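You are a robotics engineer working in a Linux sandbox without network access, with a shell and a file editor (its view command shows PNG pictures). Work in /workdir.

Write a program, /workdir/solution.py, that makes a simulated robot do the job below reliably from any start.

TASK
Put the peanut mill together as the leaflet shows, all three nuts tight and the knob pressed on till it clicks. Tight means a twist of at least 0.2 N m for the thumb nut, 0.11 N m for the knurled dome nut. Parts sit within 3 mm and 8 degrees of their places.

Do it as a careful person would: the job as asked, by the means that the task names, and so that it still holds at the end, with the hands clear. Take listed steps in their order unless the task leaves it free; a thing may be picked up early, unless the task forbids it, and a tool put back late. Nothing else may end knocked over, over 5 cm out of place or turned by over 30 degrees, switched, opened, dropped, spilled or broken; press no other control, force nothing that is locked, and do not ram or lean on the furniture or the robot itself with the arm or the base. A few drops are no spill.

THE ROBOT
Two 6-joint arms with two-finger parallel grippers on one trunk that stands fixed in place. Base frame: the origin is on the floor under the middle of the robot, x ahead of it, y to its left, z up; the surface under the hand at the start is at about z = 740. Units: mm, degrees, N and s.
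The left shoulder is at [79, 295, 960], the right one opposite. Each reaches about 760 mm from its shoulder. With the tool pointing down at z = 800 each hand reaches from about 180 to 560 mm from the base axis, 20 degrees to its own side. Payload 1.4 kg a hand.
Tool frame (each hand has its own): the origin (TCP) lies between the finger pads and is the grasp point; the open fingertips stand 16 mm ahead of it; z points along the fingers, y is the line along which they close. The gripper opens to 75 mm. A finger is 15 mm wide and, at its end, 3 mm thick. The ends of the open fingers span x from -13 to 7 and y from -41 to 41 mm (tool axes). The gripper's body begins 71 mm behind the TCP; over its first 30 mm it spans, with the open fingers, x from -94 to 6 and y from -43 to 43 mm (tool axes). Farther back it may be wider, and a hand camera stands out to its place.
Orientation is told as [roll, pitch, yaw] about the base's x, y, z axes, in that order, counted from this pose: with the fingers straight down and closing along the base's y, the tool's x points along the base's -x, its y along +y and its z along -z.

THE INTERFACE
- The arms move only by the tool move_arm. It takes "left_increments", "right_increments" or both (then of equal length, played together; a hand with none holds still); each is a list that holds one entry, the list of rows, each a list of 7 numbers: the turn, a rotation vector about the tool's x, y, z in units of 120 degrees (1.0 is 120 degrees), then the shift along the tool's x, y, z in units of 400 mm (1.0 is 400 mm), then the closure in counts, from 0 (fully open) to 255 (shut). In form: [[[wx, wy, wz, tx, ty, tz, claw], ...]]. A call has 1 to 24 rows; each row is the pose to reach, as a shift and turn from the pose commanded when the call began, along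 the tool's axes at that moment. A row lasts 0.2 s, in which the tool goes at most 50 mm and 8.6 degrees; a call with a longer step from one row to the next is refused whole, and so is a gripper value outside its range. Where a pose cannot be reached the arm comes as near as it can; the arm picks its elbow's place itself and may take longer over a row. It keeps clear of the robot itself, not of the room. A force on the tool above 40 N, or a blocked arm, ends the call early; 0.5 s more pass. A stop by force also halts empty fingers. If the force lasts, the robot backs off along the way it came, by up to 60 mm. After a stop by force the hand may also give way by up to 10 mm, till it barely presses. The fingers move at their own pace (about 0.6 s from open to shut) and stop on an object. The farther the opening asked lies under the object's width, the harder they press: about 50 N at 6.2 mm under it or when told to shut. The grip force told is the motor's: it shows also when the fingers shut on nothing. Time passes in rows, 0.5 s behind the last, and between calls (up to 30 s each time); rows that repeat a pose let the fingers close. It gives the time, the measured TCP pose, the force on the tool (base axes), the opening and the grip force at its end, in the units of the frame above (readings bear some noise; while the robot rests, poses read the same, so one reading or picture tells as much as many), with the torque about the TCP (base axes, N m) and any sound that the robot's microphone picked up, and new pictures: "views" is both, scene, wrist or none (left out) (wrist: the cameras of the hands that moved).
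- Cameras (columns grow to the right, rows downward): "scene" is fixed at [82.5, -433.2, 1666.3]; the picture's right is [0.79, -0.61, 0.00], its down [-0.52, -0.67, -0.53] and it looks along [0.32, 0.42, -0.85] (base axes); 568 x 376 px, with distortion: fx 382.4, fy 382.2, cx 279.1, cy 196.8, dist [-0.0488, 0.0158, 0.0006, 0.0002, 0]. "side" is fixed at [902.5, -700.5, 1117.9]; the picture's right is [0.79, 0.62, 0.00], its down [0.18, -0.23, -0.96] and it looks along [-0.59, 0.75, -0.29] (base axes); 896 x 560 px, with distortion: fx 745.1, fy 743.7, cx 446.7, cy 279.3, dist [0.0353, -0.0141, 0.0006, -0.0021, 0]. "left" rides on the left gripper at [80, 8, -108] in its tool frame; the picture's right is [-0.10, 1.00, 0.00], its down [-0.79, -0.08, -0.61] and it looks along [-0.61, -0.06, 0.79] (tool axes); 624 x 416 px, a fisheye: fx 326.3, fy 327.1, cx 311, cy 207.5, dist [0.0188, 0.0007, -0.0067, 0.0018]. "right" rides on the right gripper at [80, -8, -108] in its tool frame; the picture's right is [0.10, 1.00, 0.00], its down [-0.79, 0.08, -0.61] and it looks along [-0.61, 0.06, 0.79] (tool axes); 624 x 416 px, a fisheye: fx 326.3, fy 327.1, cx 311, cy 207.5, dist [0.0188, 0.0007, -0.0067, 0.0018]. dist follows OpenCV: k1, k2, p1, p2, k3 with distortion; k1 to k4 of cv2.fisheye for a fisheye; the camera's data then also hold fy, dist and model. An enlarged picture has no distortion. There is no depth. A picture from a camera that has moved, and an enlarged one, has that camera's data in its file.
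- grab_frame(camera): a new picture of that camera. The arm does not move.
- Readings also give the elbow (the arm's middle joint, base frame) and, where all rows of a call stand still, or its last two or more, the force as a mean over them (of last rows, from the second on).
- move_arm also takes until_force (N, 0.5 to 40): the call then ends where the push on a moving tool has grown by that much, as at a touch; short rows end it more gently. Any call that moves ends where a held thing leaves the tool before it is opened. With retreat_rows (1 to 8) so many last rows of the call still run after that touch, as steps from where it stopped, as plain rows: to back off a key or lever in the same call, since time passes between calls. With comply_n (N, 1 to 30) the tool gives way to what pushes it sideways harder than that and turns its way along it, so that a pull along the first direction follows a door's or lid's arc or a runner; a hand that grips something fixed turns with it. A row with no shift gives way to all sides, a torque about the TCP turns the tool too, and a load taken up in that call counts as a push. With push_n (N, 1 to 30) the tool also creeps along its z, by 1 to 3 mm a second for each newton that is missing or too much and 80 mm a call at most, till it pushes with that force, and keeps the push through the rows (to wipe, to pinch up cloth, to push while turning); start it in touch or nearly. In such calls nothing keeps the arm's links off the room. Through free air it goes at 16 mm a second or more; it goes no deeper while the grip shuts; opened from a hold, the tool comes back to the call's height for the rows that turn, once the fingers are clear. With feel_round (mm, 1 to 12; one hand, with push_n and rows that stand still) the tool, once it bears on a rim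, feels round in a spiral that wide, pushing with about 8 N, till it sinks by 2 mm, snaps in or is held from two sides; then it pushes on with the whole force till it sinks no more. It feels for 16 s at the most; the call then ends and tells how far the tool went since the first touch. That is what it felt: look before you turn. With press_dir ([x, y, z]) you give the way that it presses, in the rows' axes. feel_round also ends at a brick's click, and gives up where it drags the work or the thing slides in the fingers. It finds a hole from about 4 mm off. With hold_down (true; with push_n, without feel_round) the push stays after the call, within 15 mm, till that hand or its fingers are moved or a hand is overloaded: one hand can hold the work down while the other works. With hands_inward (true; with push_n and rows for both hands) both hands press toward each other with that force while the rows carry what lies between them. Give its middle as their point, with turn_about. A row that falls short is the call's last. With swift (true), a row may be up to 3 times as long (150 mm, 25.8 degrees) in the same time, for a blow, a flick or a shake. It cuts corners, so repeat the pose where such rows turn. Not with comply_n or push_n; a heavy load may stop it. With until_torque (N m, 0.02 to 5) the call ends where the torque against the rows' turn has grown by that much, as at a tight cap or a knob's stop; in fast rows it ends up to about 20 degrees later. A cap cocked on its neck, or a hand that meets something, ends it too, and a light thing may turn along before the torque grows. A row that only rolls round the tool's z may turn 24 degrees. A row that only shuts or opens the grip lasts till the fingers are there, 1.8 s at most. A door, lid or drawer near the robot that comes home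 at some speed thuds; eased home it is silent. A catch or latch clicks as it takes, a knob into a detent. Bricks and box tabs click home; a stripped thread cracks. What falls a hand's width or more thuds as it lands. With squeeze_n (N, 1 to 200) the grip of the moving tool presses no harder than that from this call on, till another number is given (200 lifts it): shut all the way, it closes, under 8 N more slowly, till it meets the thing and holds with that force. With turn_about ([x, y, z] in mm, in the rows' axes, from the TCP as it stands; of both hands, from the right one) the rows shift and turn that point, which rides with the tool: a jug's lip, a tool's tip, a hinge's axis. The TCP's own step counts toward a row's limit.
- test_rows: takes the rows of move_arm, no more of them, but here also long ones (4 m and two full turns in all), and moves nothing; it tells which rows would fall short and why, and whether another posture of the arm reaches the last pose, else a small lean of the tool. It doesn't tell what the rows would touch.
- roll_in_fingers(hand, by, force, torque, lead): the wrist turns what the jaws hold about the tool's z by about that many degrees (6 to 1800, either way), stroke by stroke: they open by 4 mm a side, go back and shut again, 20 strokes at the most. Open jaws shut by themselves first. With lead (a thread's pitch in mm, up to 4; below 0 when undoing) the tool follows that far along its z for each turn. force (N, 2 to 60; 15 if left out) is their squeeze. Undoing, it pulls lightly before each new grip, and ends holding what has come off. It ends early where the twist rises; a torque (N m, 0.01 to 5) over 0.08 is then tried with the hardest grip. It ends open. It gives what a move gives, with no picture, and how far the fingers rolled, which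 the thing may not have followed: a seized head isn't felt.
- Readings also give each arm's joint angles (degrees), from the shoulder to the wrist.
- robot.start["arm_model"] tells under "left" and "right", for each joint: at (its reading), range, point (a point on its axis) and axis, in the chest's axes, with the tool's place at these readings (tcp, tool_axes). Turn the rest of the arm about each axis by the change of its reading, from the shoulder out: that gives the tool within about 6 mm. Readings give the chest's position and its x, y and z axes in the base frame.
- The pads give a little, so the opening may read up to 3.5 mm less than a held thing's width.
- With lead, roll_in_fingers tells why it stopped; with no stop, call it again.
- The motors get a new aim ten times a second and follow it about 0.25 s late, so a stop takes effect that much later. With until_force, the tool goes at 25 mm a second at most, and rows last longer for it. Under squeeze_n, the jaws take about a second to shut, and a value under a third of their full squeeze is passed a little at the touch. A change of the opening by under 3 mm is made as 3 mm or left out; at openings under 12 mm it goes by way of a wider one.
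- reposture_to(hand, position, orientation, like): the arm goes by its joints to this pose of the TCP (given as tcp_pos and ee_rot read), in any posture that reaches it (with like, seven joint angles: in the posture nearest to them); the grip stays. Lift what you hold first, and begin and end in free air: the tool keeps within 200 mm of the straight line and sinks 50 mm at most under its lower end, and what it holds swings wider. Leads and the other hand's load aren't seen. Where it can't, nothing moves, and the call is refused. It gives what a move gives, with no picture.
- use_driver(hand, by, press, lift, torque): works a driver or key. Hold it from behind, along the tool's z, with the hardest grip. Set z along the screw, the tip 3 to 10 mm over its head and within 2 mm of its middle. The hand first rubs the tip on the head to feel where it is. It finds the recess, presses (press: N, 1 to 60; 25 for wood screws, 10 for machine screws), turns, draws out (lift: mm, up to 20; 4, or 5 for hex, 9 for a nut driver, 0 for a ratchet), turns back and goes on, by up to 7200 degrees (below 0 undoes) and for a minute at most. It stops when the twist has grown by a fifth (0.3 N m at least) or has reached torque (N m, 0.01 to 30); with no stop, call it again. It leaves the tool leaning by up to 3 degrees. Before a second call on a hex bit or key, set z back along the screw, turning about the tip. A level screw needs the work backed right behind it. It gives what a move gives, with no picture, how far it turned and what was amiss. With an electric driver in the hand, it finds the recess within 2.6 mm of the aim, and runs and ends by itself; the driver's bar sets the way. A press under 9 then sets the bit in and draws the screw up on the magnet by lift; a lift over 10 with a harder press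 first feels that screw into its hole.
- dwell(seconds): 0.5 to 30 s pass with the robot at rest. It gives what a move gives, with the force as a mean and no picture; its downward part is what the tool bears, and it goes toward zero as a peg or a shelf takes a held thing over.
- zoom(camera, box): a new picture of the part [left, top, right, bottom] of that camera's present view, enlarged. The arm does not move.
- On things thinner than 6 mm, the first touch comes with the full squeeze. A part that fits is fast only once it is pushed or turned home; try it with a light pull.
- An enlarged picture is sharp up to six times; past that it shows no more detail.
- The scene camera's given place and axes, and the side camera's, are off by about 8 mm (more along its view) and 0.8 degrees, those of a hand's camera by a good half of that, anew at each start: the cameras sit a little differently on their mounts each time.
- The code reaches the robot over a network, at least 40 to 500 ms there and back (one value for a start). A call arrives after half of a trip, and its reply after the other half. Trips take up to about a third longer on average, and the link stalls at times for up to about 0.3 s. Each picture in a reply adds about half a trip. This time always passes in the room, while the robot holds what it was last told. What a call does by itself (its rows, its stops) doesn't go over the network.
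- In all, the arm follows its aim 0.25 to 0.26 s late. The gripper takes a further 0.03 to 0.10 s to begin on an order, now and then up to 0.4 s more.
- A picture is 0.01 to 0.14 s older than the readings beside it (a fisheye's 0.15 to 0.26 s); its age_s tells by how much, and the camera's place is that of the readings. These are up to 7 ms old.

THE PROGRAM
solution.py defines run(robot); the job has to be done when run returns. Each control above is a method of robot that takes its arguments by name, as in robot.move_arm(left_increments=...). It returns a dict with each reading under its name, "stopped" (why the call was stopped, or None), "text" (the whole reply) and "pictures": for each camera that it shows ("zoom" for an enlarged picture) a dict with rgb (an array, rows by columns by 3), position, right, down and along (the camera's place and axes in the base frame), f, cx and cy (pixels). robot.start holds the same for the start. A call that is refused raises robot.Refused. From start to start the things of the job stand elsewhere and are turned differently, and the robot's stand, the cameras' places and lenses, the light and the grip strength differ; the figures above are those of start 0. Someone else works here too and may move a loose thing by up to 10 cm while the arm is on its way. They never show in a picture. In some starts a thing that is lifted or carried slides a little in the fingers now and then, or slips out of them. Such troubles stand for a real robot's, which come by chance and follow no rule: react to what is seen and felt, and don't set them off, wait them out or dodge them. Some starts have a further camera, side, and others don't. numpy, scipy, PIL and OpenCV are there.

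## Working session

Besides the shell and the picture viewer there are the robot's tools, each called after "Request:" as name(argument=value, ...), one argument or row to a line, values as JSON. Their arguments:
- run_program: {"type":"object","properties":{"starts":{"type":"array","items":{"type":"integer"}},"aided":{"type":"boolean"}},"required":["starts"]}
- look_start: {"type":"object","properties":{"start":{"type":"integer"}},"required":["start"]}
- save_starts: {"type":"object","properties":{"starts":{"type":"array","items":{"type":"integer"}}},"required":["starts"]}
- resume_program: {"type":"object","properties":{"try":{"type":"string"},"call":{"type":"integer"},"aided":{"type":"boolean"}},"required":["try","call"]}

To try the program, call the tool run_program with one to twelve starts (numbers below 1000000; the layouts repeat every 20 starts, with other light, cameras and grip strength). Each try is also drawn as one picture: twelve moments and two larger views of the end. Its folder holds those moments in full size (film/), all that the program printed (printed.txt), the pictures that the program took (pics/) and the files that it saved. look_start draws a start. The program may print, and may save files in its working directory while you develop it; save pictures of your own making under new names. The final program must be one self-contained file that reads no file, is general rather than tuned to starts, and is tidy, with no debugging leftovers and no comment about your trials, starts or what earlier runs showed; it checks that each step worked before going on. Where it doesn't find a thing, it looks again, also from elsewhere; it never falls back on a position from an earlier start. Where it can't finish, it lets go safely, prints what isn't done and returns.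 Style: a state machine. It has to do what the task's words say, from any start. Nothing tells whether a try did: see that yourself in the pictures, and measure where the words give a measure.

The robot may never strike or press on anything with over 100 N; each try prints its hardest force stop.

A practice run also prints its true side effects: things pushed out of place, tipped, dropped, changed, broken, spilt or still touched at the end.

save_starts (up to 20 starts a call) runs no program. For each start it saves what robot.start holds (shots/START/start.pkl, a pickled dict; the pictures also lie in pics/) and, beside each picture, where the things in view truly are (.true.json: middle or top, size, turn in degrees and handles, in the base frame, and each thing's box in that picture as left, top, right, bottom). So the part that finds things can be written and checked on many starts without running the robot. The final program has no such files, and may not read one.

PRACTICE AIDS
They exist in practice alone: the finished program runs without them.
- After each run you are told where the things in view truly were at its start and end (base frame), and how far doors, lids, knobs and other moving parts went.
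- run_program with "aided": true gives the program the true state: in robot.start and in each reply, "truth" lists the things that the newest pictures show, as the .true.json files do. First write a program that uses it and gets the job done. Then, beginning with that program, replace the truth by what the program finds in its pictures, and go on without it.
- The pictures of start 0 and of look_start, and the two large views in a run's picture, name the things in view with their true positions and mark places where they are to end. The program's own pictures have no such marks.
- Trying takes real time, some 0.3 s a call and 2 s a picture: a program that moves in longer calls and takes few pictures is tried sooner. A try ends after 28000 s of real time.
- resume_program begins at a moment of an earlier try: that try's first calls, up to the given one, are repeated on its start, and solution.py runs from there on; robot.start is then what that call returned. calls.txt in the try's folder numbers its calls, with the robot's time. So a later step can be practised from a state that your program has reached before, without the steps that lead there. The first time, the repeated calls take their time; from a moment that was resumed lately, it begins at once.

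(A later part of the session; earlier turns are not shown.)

```bash
cd /workdir/dev; cat src/f_scene.py src/g_look.py src/h_plan.py
```

```text
# ----------------------------------------------------------------------------
# What is known of the room, and ways through it.
# ----------------------------------------------------------------------------

TABLE = 740.0
CHEST = Shape([Slab(-100, 125, 720, 1, 700, 905), Slab(0, 115, 110, 1, 900, 1010, 300), Slab(0, 115, 110, 1, 900, 1010, -300)], pitch=30)


class Thing:
    def __init__(self, name, kind):
        self.name, self.kind, self.shape = name, kind, SHAPES[kind]
        self.T, self.fitted, self.lift = None, False, 0.0

    @property
    def middle(self):
        return apply(self.T, self.shape.middle)


def carried(T, balls):
    return np.c_[apply(T, balls[:, :3]), balls[:, 3]]


def arm_balls(arm, T):
    """Balls that cover the forearm and the wrist when the tool is at a pose."""
    elbow, wrist, _ = arm.links(arm.solve(T))
    centres = np.vstack([np.linspace(elbow, wrist[:3, 3], 5), apply(wrist, [(0, 0, WRIST), (-60, 0, WRIST)])])
    return np.c_[centres, np.full(len(centres), 44.0)]


def room(balls, bodies, enough=40.0):
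    """The smallest gap between balls and (shape, pose) pairs or the table, up to `enough`."""
    least = min(enough, (balls[:, 2] - balls[:, 3]).min() - TABLE)
    for shape, T in bodies:
        local = apply(inv(T), balls[:, :3])
        near = np.maximum(shape.low - local, local - shape.high).max(1) - balls[:, 3] < least + 4
        if near.any():
            least = min(least, (shape.distance(local[near]) - balls[near, 3]).min())
    return least


class Balls:
    """Balls as an obstacle."""

    def __init__(self, balls):
        self.balls = balls
        self.low, self.high = (balls[:, :3] - balls[:, 3:]).min(0), (balls[:, :3] + balls[:, 3:]).max(0)

    def distance(self, P):
        return (cdist(P, self.balls[:, :3]) - self.balls[:, 3]).min(1)


def arm_body(arm, T, opening=FULL_OPENING):
    """An arm as an obstacle for the other one."""
    hand = gripper_balls(round(opening))
    hand = np.vstack([hand[:-13:9], hand[-13:]]) + [0, 0, 0, 12]
    return Balls(np.vstack([carried(T, hand), arm_balls(arm, T) + [0, 0, 0, 12]])), np.eye(4)


class Scene:
    def __init__(self, robot):
        self.robot = robot
        self.arms = [Arm(robot, "left"), Arm(robot, "right")]
        self.things = {}
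        self.furniture = [(CHEST, np.eye(4))]

    def other(self, arm):
        return self.arms[arm is self.arms[0]]

    @property
    def stand(self):
        return self.things["stand"]

    def bodies(self, *left_out):
        return [(t.shape, t.T) for t in self.things.values() if t.T is not None and t not in left_out]

    def obstacles(self, arm, *left_out):
        other = self.other(arm)
        load = [(other.held.shape, other.T @ other.grip)] if other.held and other.held not in left_out else []
        return self.bodies(*left_out) + self.furniture + [arm_body(other, other.T, other.opening)] + load

    def clearance(self, arm, T, obstacles, opening=None):
        """The gap round an arm, with what it holds, at a pose."""
        balls = [carried(T, gripper_balls(round(opening or arm.opening))), arm_balls(arm, T)]
        if arm.held:
            balls.append(carried(T @ arm.grip, arm.held.shape.balls))
        return room(np.vstack(balls), obstacles)

    def raised(self, arm, T, height):
        """A posture over a pose, drawn back as far as the arm's reach demands."""
        T = shifted(T, UP * max(height - T[2, 3], 0))
        back = -unit((T[:3, 3] - arm.shoulder) * [1, 1, 0])
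        return next((arm.joints_for(shifted(T, back * d)) for d in (0, 15, -15, 30, -30, 60, -60, 100, 150)
                     if arm.slack(shifted(T, back * d)) > 0), None)

    def passable(self, arm, route, obstacles, ends, margin):
        """Whether a route keeps the margin, which may shrink toward the gaps that its two ends have."""
        for here, there in zip(route, route[1:]):
            distance, angle = gap(arm.pose_at(here), arm.pose_at(there))
            count = int(max(distance / 16, angle / (6 * DEG))) + 1
            for k in sorted(range(1, count + 1), key=lambda k: k * 0.618 % 1):
                T = arm.pose_at(here + (there - here) * k / count)
                needed = min([margin] + [least - 1.5 + 0.12 * gap(T, end)[0] for end, least in ends])
                if self.clearance(arm, T, obstacles) < needed:
                    return False
        return True

    def route(self, arm, goal):
        obstacles = self.obstacles(arm)
        ends = [(T, self.clearance(arm, T, obstacles)) for T in (arm.T, goal)]
        lowest = min(arm.T[2, 3], goal[2, 3])
        detours = [[], [arm.joints_for(rest_pose(arm))]]
        for margin, detour, height in product((20, 9), detours, [0, *np.arange(lowest + 40, 1090, 40)]):
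            vias = [self.raised(arm, T, height) for T in (arm.T, goal)]
            if any(q is None for q in vias):
                continue
            route = [arm.q, vias[0], *detour, vias[1], arm.joints_for(goal)]
            route = [q for q, after in zip(route, route[1:]) if norm(q - after) > 0.01] + route[-1:]
            if self.passable(arm, route, obstacles, ends, margin):
                return route[1:] or route
        raise Trouble(f"no free way for the {arm.name} arm")

    def travel(self, arm, goal):
        arm.bias = np.eye(4)
        if not arm.held:
            arm.trim = np.zeros(6)
        if gap(arm.T, goal)[0] > 6 or gap(arm.T, goal)[1] > 2 * DEG:
            arm.sweep(self.route(arm, goal), 28.0 if arm.held else 42.0)


def rest_pose(arm):
    return pose(tool_axes(0, 20 * DEG), [340, 370 * arm.side, 980])
# ----------------------------------------------------------------------------
# Looking with the hand cameras, and calibrating them and the arms.
# ----------------------------------------------------------------------------

PLAY = 0.2 * DEG, 1.1  # how far a calibrated tool may be from where it is reckoned


def view_pose(arm, target, distance, zenith, yaw, aside=20 * DEG):
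    """The tool pose whose camera sees a target `aside` from the direction of the fingers."""
    R = tool_axes(yaw, zenith - aside)
    return pose(R, target - distance * tool_axes(yaw, zenith)[:, 2] - R @ arm.mount[:3, 3])


def snap(scene, arm, centre=None, radius=0.0, frame=None):
    """A hand camera's view: all of it, or a ball in it enlarged."""
    if centre is None:
        picture = scene.robot.grab_frame(camera=arm.name)["pictures"][arm.name]
    else:
        local = apply(inv(arm.T @ arm.mount), centre)
        size = np.array(arm.lens["rgb"].shape[1::-1])
        half = np.clip(arm.lens["f"] * np.arctan(radius / norm(local)), size[0] / 12, size[1] / 2 - 1)
        middle = np.clip(lens_pixels(arm.lens, local), half, size - half)
        box = np.r_[middle - half, middle + half].round().astype(int).tolist()
        picture = scene.robot.zoom(camera=arm.name, box=box)["pictures"]["zoom"]
    arm.read = camera_pose(picture) @ inv(arm.told_mount)
    view = View(picture, frame or Frame(arm.T, *PLAY), arm.mount)
    other = scene.other(arm)
    view.hands = [(gripper_shape(round(arm.opening)), view.frame), (gripper_shape(round(other.opening)), Frame(other.T))]
    return view


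def fit(views, placed, reaches, others=()):
    """Fits (shape, frame) pairs to pictures, looking ever less far for their edges. Returns the last matches."""
    for reach in reaches:
        bodies = [(shape, frame.T) for shape, frame in placed] + list(others)
        outlines = [(view, frame, *view.outline(shape, frame.T, bodies)) for view in views for shape, frame in placed]
        matches = [Match(*outline, reach) for outline in outlines if len(outline[2]) > 7]
        if matches:
            adjust(matches, reach * np.array([0.4, 0.3, 0.22, 0.16]))
    return matches


def agreement(matches, frame=None):
    """The share of a frame's edge points that the pictures confirm, from 0 to 1."""
    trust = [m.residuals(0.3)[3] for m in matches if frame in (None, m.frame)]
    return float(np.concatenate(trust).mean() / 0.87) if trust else 0.0


def refined(views, shape, T, reaches, others=()):
    """Fits a single shape. Returns its agreement and its pose."""
    frame = Frame(T, 4 * DEG, 4.0, pivot=apply(T, shape.middle))
    return agreement(fit(views, [(shape, frame)], reaches, others)), frame.T


def nudged(shape, T, size):
    """A pose, and the ones next to it in which the shape's ends have moved by `size` mm."""
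    middle, steps = apply(T, shape.middle), (0, -size / shape.radius, size / shape.radius)
    return [about(middle, rot(T[:3, :3] @ turn)) @ T for turn in product(steps, steps, [0] if shape.round else steps)]


def hunt(views, shape, T, reach, sizes, others=()):
    """Like `refined`, but it also tries poses that lie too far off for a fit to find."""
    found = T
    for size in sizes:
        found = search(views, shape, nudged(shape, found, size), reach, max(size / 4, 0.6), others)[0][1]
        reach = np.minimum(reach, size / 2)
    (score, near), (rival, far) = (refined(views, shape, start, (1.8, 1), others) for start in (T, found))
    return (rival, far) if rival > score + 0.02 else (score, near)


def calibrate_camera(scene, arm):
    """Finds the camera's place on the gripper from the edges of the fingers."""
    tool, camera = Frame(np.eye(4)), Frame(arm.told_mount, 0.3 * DEG, 8.0)
    tips = lens_pixels(arm.lens, apply(inv(arm.told_mount), [0, 0, 0]))
    box = np.r_[tips - [150, 85], tips + [150, 85]].round().astype(int).tolist()
    shots = []
    for opening in (20, 48, FULL_OPENING):
        arm.jaws(opening)
        picture = scene.robot.zoom(camera=arm.name, box=box)["pictures"]["zoom"]
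        shots.append((View(picture, camera), *finger_edges(arm.opening)))
    patches = [Patch(view, np.zeros(3), 125, 0.7) for view, _, _ in shots]
    across = shift_grid((12, 12, 0), 0.6) @ camera.T[:3, :3].T
    depths = np.outer(np.arange(-24, 25, 2), camera.T[:3, 2])
    scores = np.array([sum(patch.scores(points + depth, tangents, across) for patch, (_, points, tangents) in zip(patches, shots))
                       for depth in depths])
    row, column = np.unravel_index(scores.argmax(), scores.shape)
    camera.T = shifted(camera.T, -depths[row] - across[column])
    for reach in (3, 2, 1.2, 0.8):
        matches = [Match(view, tool, points, tangents, reach, weight=3) for view, points, tangents in shots]
        adjust(matches, reach * np.array([0.4, 0.3, 0.2]))
    if agreement(matches) < 0.7:
        raise Trouble(f"the {arm.name} camera does not show its fingers clearly")
    arm.mount = camera.T


class Sighting:
    """Where one camera saw the stand, and how surely."""

    def __init__(self, arm, view, stand):
        view.frame = Frame(view.frame.T)
        start = search([view], stand.shape, [stand.T], (45, 45, 0), 2.5)[0][1]
        frame = Frame(start, 4 * DEG, 12.0, pivot=apply(start, [0, 0, 20]))
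        matches = fit([view], [(stand.shape, frame)], (10, 6, 3, 1.5))
        self.arm, self.q, self.seen = arm, arm.q, inv(view.frame.T) @ frame.T
        self.agreement = agreement(matches)
        spread = 4 * np.linalg.inv(information(matches, frame.T[:3, 3]) + 1e-6 * np.eye(6))
        self.weights = np.linalg.cholesky(np.linalg.inv(spread + np.diag(np.repeat([0.08 * DEG, 0.5], 3) ** 2))).T

    def stand_pose(self, errors=None):
        return self.arm.pose_at(self.q, errors) @ self.seen


def calibrate_arms(arms, sightings):
    """Sets the arms' errors so that all sightings show one stand, flat on the table. Returns its pose."""
    first = sightings[0].stand_pose()

    def unpack(x):
        stand = pose(rz(heading(first[:, 0]) + x[0] * DEG), [first[0, 3] + x[1], first[1, 3] + x[2], TABLE])
        return stand, {arm: arm.prior + ERROR_SIGMA * part for arm, part in zip(arms, x[3:].reshape(2, -1))}

    def misses(x):
        stand, errors = unpack(x)
        seen = [s.stand_pose(errors[s.arm]) for s in sightings]
        return np.concatenate([x[3:]] + [s.weights @ np.r_[rotvec(T[:3, :3] @ stand[:3, :3].T), (T - stand)[:3, 3]]
                                         for s, T in zip(sightings, seen)])

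    result = least_squares(misses, np.zeros(3 + 2 * len(ERROR_SIGMA)), max_nfev=8)
    stand, errors = unpack(least_squares(misses, result.x, loss="soft_l1", f_scale=2.0, max_nfev=8).x)
    for arm in arms:
        arm.errors = errors[arm]
    return stand
# ----------------------------------------------------------------------------
# Where the parts go, and how to hold them.
# ----------------------------------------------------------------------------


@dataclass
class Seat:
    """A part's place on its base. The lifts are heights over that place."""

    base: str
    z: float
    entry: float  # the lift at which a close fit begins
    rest: float = 0.0  # the lift at which the hand lets go
    clear: float = 0.0  # the lift that clears the shaft, if that is more than the entry
    x: float = 0.0
    keyed: bool = False  # whether it has to line up with the stand

    @property
    def hover(self):
        return max(self.entry, self.clear) + 14


SEATS = {
    "cup": Seat("stand", 10.5, 3.3),
    "deck": Seat("stand", 70, 46, keyed=True),
    "ring": Seat("deck", 10, 10, rest=1.5),
    "shaft": Seat("deck", 0, 10, clear=30),
    "auger": Seat("shaft", 28, 93),
    "seal": Seat("ring", 10, 10, rest=3, clear=101),
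    "hopper": Seat("stand", 94, 22, clear=97, keyed=True),
    "left nut": Seat("stand", 99, 17, rest=8.5, x=POST_X),
    "right nut": Seat("stand", 99, 17, rest=8.5, x=-POST_X),
    "lid": Seat("shaft", 69, 52),
    "spacer": Seat("shaft", 93, 28, rest=3),
    "crank": Seat("shaft", 98, 23),
    "dome": Seat("shaft", 111, 10, rest=6),
    "knob": Seat("crank", 5, 17.6, rest=4, x=PIN_X),
}


@dataclass
class Hold:
    """The fingers close on a part at `height` on its axis, with the point `pad` (tool x and z)."""

    width: float
    height: float
    pad: tuple
    x: float = 0.0
    squeeze: float = 200.0
    inside: bool = False
    shut: float = 0.0

    def tool(self, spin, tilt):
        """The tool's pose in the part's frame."""
        R = tool_axes(spin, tilt)
        return pose(R, [self.x, 0, self.height] - R @ [self.pad[0], 0, self.pad[1]])

    def opening(self, spare):
        return self.width - spare if self.inside else min(self.width + spare, FULL_OPENING)


HOLDS = {
    "post": Hold(16.4, 46, (-2, 3)),
    "pin": Hold(8, 16, (-1, 6), x=PIN_X),
    "cup": Hold(52, 38, (-2, 3), squeeze=20),
    "deck": Hold(34, 17.8, (2, 12), inside=True, shut=60),
    "ring": Hold(40, 16.5, (1.5, 11)),
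    "shaft": Hold(8, 80, (-2, 3)),
    "auger": Hold(20.4, 16, (0, 9)),
    "seal": Hold(54.3, 2, (4, 12.5), shut=35),
    "hopper": Hold(60.2, 40, (-2, 3)),
    "nut": Hold(27, 10.5, (1, 10.5)),
    "lid": Hold(22, 19.5, (1, 10.5)),
    "spacer": Hold(20, 3, (3, 12)),
    "crank": Hold(21.8, 9, (1.5, 11)),
    "dome": Hold(24.4, 8.5, (1.5, 11.5)),
    "knob": Hold(27.3, 26, (0, 7)),
}


def design_pose(scene, thing):
    """Where a fitted part is if all parts under it sit just as they should."""
    if thing is scene.stand:
        return thing.T
    seat = SEATS[thing.name]
    return pose(upright(thing.T)[:3, :3], apply(design_pose(scene, scene.things[seat.base]), [seat.x, 0, seat.z + thing.lift]))


def seat_pose(scene, thing, lift=0.0, spin=0.0):
    """A part's pose over its seat: upright, and in line with the spot where the fit begins."""
    seat = SEATS[thing.name]
    mouth = apply(scene.things[seat.base].T, [seat.x, 0, seat.z + seat.entry])
    return pose(rz(heading(scene.stand.T[:, 0]) + spin), mouth + UP * (lift - seat.entry))


def backed(T, distance, hold=None):
    """A tool pose, drawn back from what it holds."""
    return shifted(T, distance * (0.6 * UP if hold and hold.inside else -T[:3, 2]))


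def comfort(arm, *poses):
    """From 0 at the joints' limits to 1 well inside them; below 0 out of reach."""
    return min(min(arm.slack(T) for T in poses) / (35 * DEG), 1.0)


@dataclass
class Grasp:
    score: float
    arm: Arm
    tool: np.ndarray  # in the part's frame
    opening: float
    spin: float = 0.0  # of the part on its seat
    rest: float = 0.0


def pick_room(scene, arm, thing, T, tool):
    """The best opening with which to reach round a part at pose T, and the gap that is left."""
    hold, goal = HOLDS[thing.kind], T @ tool
    if not hold.inside:
        fingers = carried(tool, gripper_balls(round(hold.width + 3)))
        if (thing.shape.distance(fingers[:, :3]) - fingers[:, 3]).min() < 0.3:
            return -9.0, 0.0
    obstacles = scene.obstacles(arm, thing)

    def least(spare):
        gaps = [scene.clearance(arm, backed(goal, d, hold), obstacles, hold.opening(spare)) - d / 15 for d in (0, 12, 25, 45)]
        return min(*gaps, scene.clearance(arm, goal, obstacles, hold.width), spare / 4)

    return max((round(least(spare), 1), hold.opening(spare)) for spare in (16, 10, 6))


def place_options(scene, arm, thing, tool):
    """The best way to bring a part that is held so to its seat: (score, spin, lift at which to let go)."""
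    seat, hold = SEATS[thing.name], HOLDS[thing.kind]
    obstacles = scene.bodies(thing) + scene.furniture
    options = []
    for spin in np.arange(0, 360, 180 if seat.keyed else 15) * DEG:
        top, bottom = (seat_pose(scene, thing, lift, spin) @ tool for lift in (seat.hover + 10, seat.rest))
        if (ease := comfort(arm, top)) > 0.15 and (ease := min(ease, comfort(arm, bottom, backed(bottom, 45, hold)))) > 0.15:
            options.append((4 * ease - abs(arm.joints_for(top)[5]), spin, bottom))
    for score, spin, bottom in sorted(options, key=lambda option: -option[0])[:5]:
        for drop in np.arange(0, max(seat.entry - seat.rest - 45, 1), 8):
            if scene.clearance(arm, shifted(bottom, UP * (drop + 3)), obstacles, hold.opening(10)) > 1.5 + 5 * (drop > 0):
                return score - drop / 10, spin, seat.rest + drop
    return None


def pick_options(scene, thing, T):
    """All ways to take a part at pose T, best first."""
    hold, options = HOLDS[thing.kind], []
    tilts = (30, 35, 40, 45) if hold.inside else (20, 30, 35, 40, 45, 50, 60, 75, 90, 105, 120, 135, 150, 0, -20, -40, -60, -75, -90, -120)
    for arm, tilt, spin in product(scene.arms, tilts, range(0, 360, 15)):
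        tool = hold.tool(spin * DEG, tilt * DEG)
        goal = T @ tool
        if goal[2, 2] < -0.3 and (ease := comfort(arm, goal)) > 0:
            ease = min(ease, comfort(arm, backed(goal, 45, hold), shifted(goal, 30 * UP)))
            if ease > 0:
                options.append((3 * ease - abs(tilt - 35) / 25 - 0.5 * abs(arm.joints_for(goal)[5]), arm, tool))
    for score, arm, tool in sorted(options, key=lambda option: -option[0]):
        least, opening = pick_room(scene, arm, thing, T, tool)
        if least > 0.4:
            yield Grasp(score + least, arm, tool, opening)


def plan_grasp(scene, thing):
    """The best grasp that takes a part from where it lies to its seat, or None."""
    plans = []
    for grasp in pick_options(scene, thing, thing.T):
        if option := place_options(scene, grasp.arm, thing, grasp.tool):
            grasp.score, grasp.spin, grasp.rest = grasp.score + option[0], *option[1:]
            plans.append(grasp)
            if len(plans) == 30:
                break
    return max(plans, key=lambda grasp: grasp.score, default=None)
```

```bash
cd /workdir/dev; cat src/i_find.py src/j_work.py src/k_fasten.py
```

```text
# ----------------------------------------------------------------------------
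# Finding things.
# ----------------------------------------------------------------------------

UNKNOWN = Shape([Slab(200, 900, 1400, 1, TABLE, TABLE + 125)], pitch=60), np.eye(4)


def glance(scene, arm, target, yaw, zenith, distance, radius=None):
    """Goes to look at a target. The view's pose is taken as it is reckoned."""
    look_from(scene, arm, np.array(target, float), yaw, zenith, distance)
    scene.robot.dwell(seconds=0.5)
    view = snap(scene, arm, target if radius else None, radius)
    view.frame.__init__(view.frame.T)
    return view


def survey(scene, arm):
    """Pictures of an arm's half of the table."""
    lanes = [(170, 20), (300, 0), (400, -8)]
    spots = [(430, 32, 330, *lane) for lane in lanes[::-1]] + [(640, 48, 370, *lane) for lane in lanes]
    return [glance(scene, arm, [x, y * arm.side - 25, TABLE], yaw * arm.side * DEG, zenith * DEG, distance)
            for x, zenith, distance, y, yaw in spots]


def sight_stand(scene, arm, sightings):
    """Looks at the stand from all round, and calibrates the arms with each new sighting."""
    for distance, zenith, turn in (330, 45, 0), (300, 45, 35), (280, 60, 20), (280, 60, -20), (300, 45, -35), (300, 32, 0):
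        target = apply(scene.stand.T, 35 * UP)
        view = glance(scene, arm, target, heading(target - arm.shoulder) + turn * DEG, zenith * DEG, distance, 135)
        sighting = Sighting(arm, view, scene.stand)
        if sighting.agreement > 0.6:
            sightings.append(sighting)
            scene.stand.T = calibrate_arms(scene.arms, sightings)
# ----------------------------------------------------------------------------
# Handling the parts.
# ----------------------------------------------------------------------------


def look_from(scene, arm, target, yaw, zenith=68 * DEG, distance=270.0, margin=30.0):
    """Brings a camera as near as it can get to the given line of sight on a target."""
    obstacles, options = scene.obstacles(arm), []
    for turn, dip, farther in product(range(-60, 61, 15), (0, -10, 10, -20, -32), (0, -30, 30, 60, 100, 160)):
        T = view_pose(arm, target, distance + farther, zenith + dip * DEG, yaw + turn * DEG)
        options.append(((turn / 25) ** 2 + (dip / 15) ** 2 + (farther / 50) ** 2, T))
    for _, T in sorted(options, key=lambda option: option[0]):
        if arm.slack(T) > 5 * DEG and scene.clearance(arm, T, obstacles, FULL_OPENING) > margin:
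            scene.travel(arm, T)
            if arm.opening < FULL_OPENING - 3:
                arm.jaws(FULL_OPENING)
            return
    raise Trouble(f"the {arm.name} camera finds no place to look from")


def held_shape(arm):
    hold = HOLDS[arm.held.kind]
    return Squashed(arm.held.shape, arm.opening / hold.width) if arm.opening < hold.width - 5 else arm.held.shape


class Gauge:
    """One look at the mill, and at what the first of the arms holds, that updates all their poses."""

    def __init__(self, scene, arms, centre, radius, reach=3.0):
        self.scene, self.arms, self.arm = scene, arms, arms[0]
        self.views = [snap(scene, arm, centre, radius) for arm in arms]
        self.mill = [t for t in scene.things.values() if t.fitted]
        self.fit(reach)
        if self.arm.held and self.agreement[self.arm.held] < 0.87:
            _, T = hunt(self.views, held_shape(self.arm), self.arm.T @ self.arm.grip, 9, (7, 3.5, 2), scene.bodies())
            self.arm.grip = inv(self.arm.T) @ T
            self.fit(1.8)

    def fit(self, reach):
        for arm, view in zip(self.arms, self.views):
            view.frame.__init__(arm.T, *PLAY, home=inv(arm.bias) @ arm.T)
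        stand = Frame(self.scene.stand.T, np.array([0, 0, 0.1]) * DEG * reach, np.array([0.3, 0.3, 0]) * reach)
        frames = {t: Frame(t.T, (3 if t.kind == "crank" else 0.4) * DEG, [0.4, 0.4, 0.8 if t.lift else 0.3],
                           stand, home=design_pose(self.scene, t)) for t in self.mill} | {self.scene.stand: stand}
        placed = [(thing.shape, frame) for thing, frame in frames.items()]
        if held := self.arm.held:
            frames[held] = Frame(self.arm.T @ self.arm.grip, 2 * DEG, 1.5, self.views[0].frame, apply(self.arm.T, 10 * UP))
            placed.append((held_shape(self.arm), frames[held]))
        matches = fit(self.views, placed, [r for r in (9, 6, 3, 1.8, 1) if r <= reach], self.scene.bodies(*self.mill))
        self.agreement = {thing: agreement(matches, frame) for thing, frame in frames.items()}
        for arm, view in zip(self.arms, self.views):
            arm.seen_at(view.frame.T)
            view.frame.__init__(arm.T)
        for thing in self.mill:
            thing.T = frames[thing].T
        if held:
            self.arm.grip = inv(self.arm.T) @ frames[held].T


def close_look(scene, arm, thing):
    """Measures a loose part from near by. Returns how far it is from where it was thought to be."""
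    view = snap(scene, arm, thing.middle, thing.shape.radius + 14)
    others = scene.bodies(thing)
    start = search([view], thing.shape, [thing.T], (9, 9, 0), 0.6 * thing.shape.pitch, others)[0][1]
    flat = abs(thing.T[2, 2]) > 0.999
    frame = Frame(start, np.array([0.4, 0.4, 3] if flat else [4, 4, 4]) * DEG, [5, 5, 0.4 if flat else 2], pivot=thing.middle)
    matches = fit([view], [(thing.shape, frame)], (3, 1.8, 1), others)
    if agreement(matches) < 0.55:
        thing.T = None
        raise Trouble(f"the {thing.name} is not where it was")
    before, thing.T = thing.T, frame.T
    arm.seen_at(view.frame.T)
    return gap(before, thing.T)


def pick(scene, thing, grasp):
    arm, hold = grasp.arm, HOLDS[thing.kind]
    arm.jaws(grasp.opening if hold.inside else max(grasp.opening, 45))
    scene.travel(arm, backed(thing.T @ grasp.tool, 45, hold))
    close_look(scene, arm, thing)
    if arm.opening > grasp.opening + 3:
        arm.jaws(grasp.opening)
    goal = thing.T @ grasp.tool
    arm.settle(backed(goal, 22, hold), 1.2, 2.0, 1.5 * DEG, tries=3)
    arm.settle(goal, 0.8, 1.0, 1.5 * DEG, step=8, tries=4)
    arm.jaws(hold.shut, hold.squeeze)
    if thing.kind != "seal" and not -4.5 < arm.opening - hold.width < 3:
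        raise Trouble(f"the fingers did not close on the {thing.name}")
    arm.held, arm.grip, thing.T, thing.fitted = thing, inv(arm.T) @ thing.T, None, False
    arm.grip[1, 3] -= apply(arm.grip, UP * hold.height)[1]
    arm.line(shifted(goal, 32 * UP), 7)
    arm.make_up(arm.miss(shifted(goal, 32 * UP)))


def hover(scene, grasp):
    """Carries the held part to over its seat, and brings the other camera to watch from the side."""
    arm, thing, seat = grasp.arm, grasp.arm.held, SEATS[grasp.arm.held.name]
    scene.travel(arm, seat_pose(scene, thing, seat.hover + 6, grasp.spin) @ inv(arm.grip))
    mouth = seat_pose(scene, thing, seat.entry)[:3, 3]
    look_from(scene, scene.other(arm), mouth, arm.side * 55 * DEG)
    if thing.kind == "seal":
        arm.grip = arm.grip @ pose(rz(heading(arm.grip[1]) - np.pi / 2))
    Gauge(scene, [arm, scene.other(arm)], mouth, 115, reach=9)


class Insertion:
    """Brings the held part down onto its seat."""

    def __init__(self, scene, grasp):
        self.scene, self.arm, self.thing = scene, grasp.arm, grasp.arm.held
        self.seat, self.rest = SEATS[self.thing.name], grasp.rest
        own = heading(upright(self.arm.T @ self.arm.grip)[:, 0]) - heading(scene.stand.T[:, 0])
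        self.spin = grasp.spin if self.seat.keyed else own

    def goal(self, lift, turn=0.0):
        return seat_pose(self.scene, self.thing, lift, self.spin + turn) @ inv(self.arm.grip)

    @property
    def lift(self):
        return (self.arm.T @ self.arm.grip - seat_pose(self.scene, self.thing))[2, 3]

    def look(self):
        centre = (self.arm.T @ self.arm.grip)[:3, 3]
        gauge = Gauge(self.scene, [self.arm, self.scene.other(self.arm)], centre, min(self.thing.shape.radius + 25, 105))
        if gauge.agreement[self.thing] < 0.4:
            raise Trouble(f"the {self.thing.name} does not show in the fingers")

    def align(self, lift):
        angle = (0.3 if self.seat.keyed else 0.7) * DEG
        for _ in range(3):
            self.arm.settle(self.goal(lift), 0.5, 1.5, angle, step=10, tries=4)
            self.look()
            miss = self.arm.miss(self.goal(lift))
            if norm(miss[3:5]) < 1.2 and norm(miss[:3]) < 2 * angle:
                return

    def lower(self, free):
        """Goes down till the part is at rest or held back. Over the lift `free`, nothing guides it."""
        aim = self.lift
        while self.lift > self.rest + 0.7 and self.lift - aim < 5:
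            aim -= 3 if self.lift > free - 3 else np.clip(self.lift - self.rest, 3, 9)
            self.arm.line(self.goal(aim), 3)
            if self.lift > free + 0.5:
                self.arm.make_up(self.arm.miss(self.goal(aim)), height=False)

    def wiggle(self, radius):
        goal = self.goal(self.lift - 5)
        circle = [shifted(goal, rz(a)[:, 0] * radius * min(a / 4, 1)) for a in np.arange(1, 13) * np.pi / 3]
        self.arm.follow(circle + [goal] * 2)

    def twist(self):
        """Turns to and fro till the flats meet."""
        lift = self.lift
        for there in (36, -36):
            turns = np.linspace(0, there * DEG, 8)
            self.arm.follow([self.goal(lift - 5, turn) for turn in [*turns, *turns[::-1]]])
            if self.lift < lift - 2:
                return

    def run(self):
        free = self.seat.entry
        if self.seat.clear:
            self.arm.settle(self.goal(self.seat.hover), 1.5, 4, 2 * DEG)
        for attempt in range(6):
            self.align(free + 3.5)
            self.lower(free)
            while self.lift > self.rest + 2:
                free = self.lift
                if self.thing.kind == "crank" and free < self.seat.entry - 5:
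                    self.twist()
                elif attempt or free < self.seat.entry - 5:
                    self.wiggle(2.5)
                if self.lift > free - 1.5:
                    break
                self.lower(free)
            else:
                return
        raise Trouble(f"the {self.thing.name} does not go onto its seat")


def let_go(scene, arm, spare=12):
    thing, hold = arm.held, HOLDS[arm.held.kind]
    arm.relax()
    thing.T = arm.T @ arm.grip
    arm.held = arm.grip = None
    arm.jaws(hold.opening(spare))


def withdraw(arm, hold):
    arm.line(backed(arm.T, 45, hold), 12)


def seated(scene, arm, thing, lift=0.0):
    """Measures where a part that was let go has come to rest. Returns whether that is `lift` over its seat."""
    wanted = pose(upright(thing.T)[:3, :3], seat_pose(scene, thing, lift)[:3, 3])
    fall, middle = max(thing.T[2, 3] - wanted[2, 3], 0), apply(wanted, thing.shape.middle)
    thing.T = wanted
    views = Gauge(scene, [arm, scene.other(arm)], middle + UP * fall / 2, thing.shape.radius + fall / 2 + 25).views
    score, thing.T = hunt(views, thing.shape, wanted, (4, 4, fall + 8), (5, 2.5), scene.bodies(thing))
    lean = angle_between(thing.T[:3, 2], UP)
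    thing.fitted, thing.lift = score > 0.6 and gap(thing.T, wanted)[0] < 2.2 + (lift > 0) and lean < 7 * DEG, lift
    return thing.fitted


def drag_post(scene, arm, post, pivot, goal):
    """Slides the stand by one post, in an arc about the other."""
    hold, obstacles = HOLDS["post"], scene.obstacles(arm)
    swing, reach = wrap(heading(goal - pivot) - heading(post - pivot)), norm(goal - pivot) / norm(post - pivot)
    shifts = [pivot + rz(swing * t) @ (post - pivot) * (1 + (reach - 1) * t) - post for t in eased(norm(goal - post) / 8)]
    options = []
    for yaw, tilt in product(range(-90, 91, 15), (35, 45, 55)):
        T = shifted(hold.tool(yaw * DEG, tilt * DEG), post)
        ease = comfort(arm, T, backed(T, 60), shifted(T, shifts[-1]))
        if ease > 0 and min(scene.clearance(arm, backed(T, d), obstacles, 42) for d in (0, 20, 40, 60)) > 6:
            options.append((4 * ease - abs(arm.joints_for(T)[5]) - tilt / 50, T))
    if not options:
        return False
    T = max(options, key=lambda option: option[0])[1]
    arm.jaws(42)
    scene.travel(arm, backed(T, 60))
    arm.settle(T, 2, 4, 2 * DEG)
    arm.jaws(0)
    arm.follow([shifted(T, shift) for shift in shifts])
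    end, lead = shifted(T, shifts[-1]), np.zeros(3)
    while norm(miss := arm.miss(end)[3:] * [1, 1, 0]) > 8 and norm(lead) < 35:
        lead += unit(miss) * min(0.8 * norm(miss), 20)
        arm.line(shifted(end, lead), 6)
    arm.relax()
    arm.jaws(42)
    arm.line(backed(arm.T, 70))
    return True
# ----------------------------------------------------------------------------
# Screwing and pressing.
# ----------------------------------------------------------------------------

PITCH = {"nut": 1.25, "dome": 1.0}
TORQUE = {"nut": 0.3, "dome": 0.17}


class Screwing:
    """Runs a nut down its thread, stroke by stroke: the hand swings round the nut's axis."""

    def __init__(self, scene, arm, thing):
        self.scene, self.arm, self.thing, self.hold = scene, arm, thing, HOLDS[thing.kind]
        self.opening = self.hold.opening(14)
        _, self.tilt, self.first, self.last = max(self.arcs(), default=(0, 0, 0, 0))
        self.yaw = self.first

    def tool(self, yaw, tilt=None, sink=0.0):
        return shifted(self.hold.tool(yaw, tilt or self.tilt), self.thing.T[:3, 3] - UP * sink)

    def arcs(self):
        """The strokes that the arm has room for: (score, tilt, first yaw, last yaw)."""
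        obstacles = self.scene.obstacles(self.arm, self.thing)
        yaws = heading(self.thing.T[:3, 3] - self.arm.shoulder) + np.arange(70, -71, -10) * DEG
        for tilt in np.array([14, 20, 26, 32, 40]) * DEG:
            poses = [self.tool(yaw, tilt) for yaw in yaws]
            ease = [comfort(self.arm, T) * (self.scene.clearance(self.arm, T, obstacles, self.opening) > 0.5) for T in poses]
            for a, b in combinations(range(len(yaws)), 2):
                if min(ease[a:b + 1]) > 0:
                    yield (b - a) * min(ease[a:b + 1]) ** 2 * (1 - tilt), tilt, yaws[a], yaws[b]

    def look(self):
        Gauge(self.scene, [self.arm], self.thing.middle, 60)

    def swing(self, yaw, step, sink=0.0, **options):
        shares = eased(abs(yaw - self.yaw) / step)
        stopped = self.arm.follow([self.tool(self.yaw + (yaw - self.yaw) * t, sink=sink) for t in shares], **options)
        self.yaw = yaw + wrap(heading(self.arm.T[:, 1]) - np.pi / 2 - yaw) if stopped else yaw
        return stopped

    def approach(self):
        self.arm.jaws(self.opening)
        self.yaw = (self.first + self.last) / 2
        self.scene.travel(self.arm, backed(self.tool(self.yaw), 45))
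        self.look()
        self.arm.settle(self.tool(self.yaw), 1.0, 1.5, 2 * DEG, step=10, tries=3)

    def regrip(self, squeeze, look):
        self.arm.jaws(self.opening)
        self.swing(self.first, 16 * DEG, swift=True)
        if look:
            self.look()
        miss = self.arm.miss(self.tool(self.first))
        if norm(miss[3:]) > 2:
            self.arm.settle(self.tool(self.first), 1.5, 1.5, 3 * DEG, tries=3)
        self.arm.jaws(0, squeeze)


def press(arm, goal, force):
    """Leans on what the fingers hold, straight down."""
    arm.glide(arm.bearing(goal, -force * UP), 4)


def brace(scene, arm):
    """Takes hold of the crank's pin with the hand low and out of the other one's way."""
    crank, hold = scene.things["crank"], HOLDS["pin"]
    obstacles, options = scene.obstacles(arm), []
    for spin, tilt in product(range(100, 261, 10), (60, 70, 80)):
        T = upright(crank.T) @ hold.tool(spin * DEG, tilt * DEG)
        ease = comfort(arm, T, backed(T, 45))
        if ease > 0 and min(scene.clearance(arm, backed(T, d), obstacles, 30) for d in (0, 20, 45)) > 1:
            options.append((2 * ease - abs(spin - 180) / 50 + tilt / 30, T))
    if not options:
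        raise Trouble("no hand can hold the crank")
    tool = inv(crank.T) @ max(options, key=lambda option: option[0])[1]
    arm.jaws(30)
    scene.travel(arm, backed(crank.T @ tool, 45))
    Gauge(scene, [arm], crank.middle, 70)
    arm.settle(crank.T @ tool, 1.2, 1.5, 2 * DEG, step=10, tries=4)
    arm.jaws(0)
```

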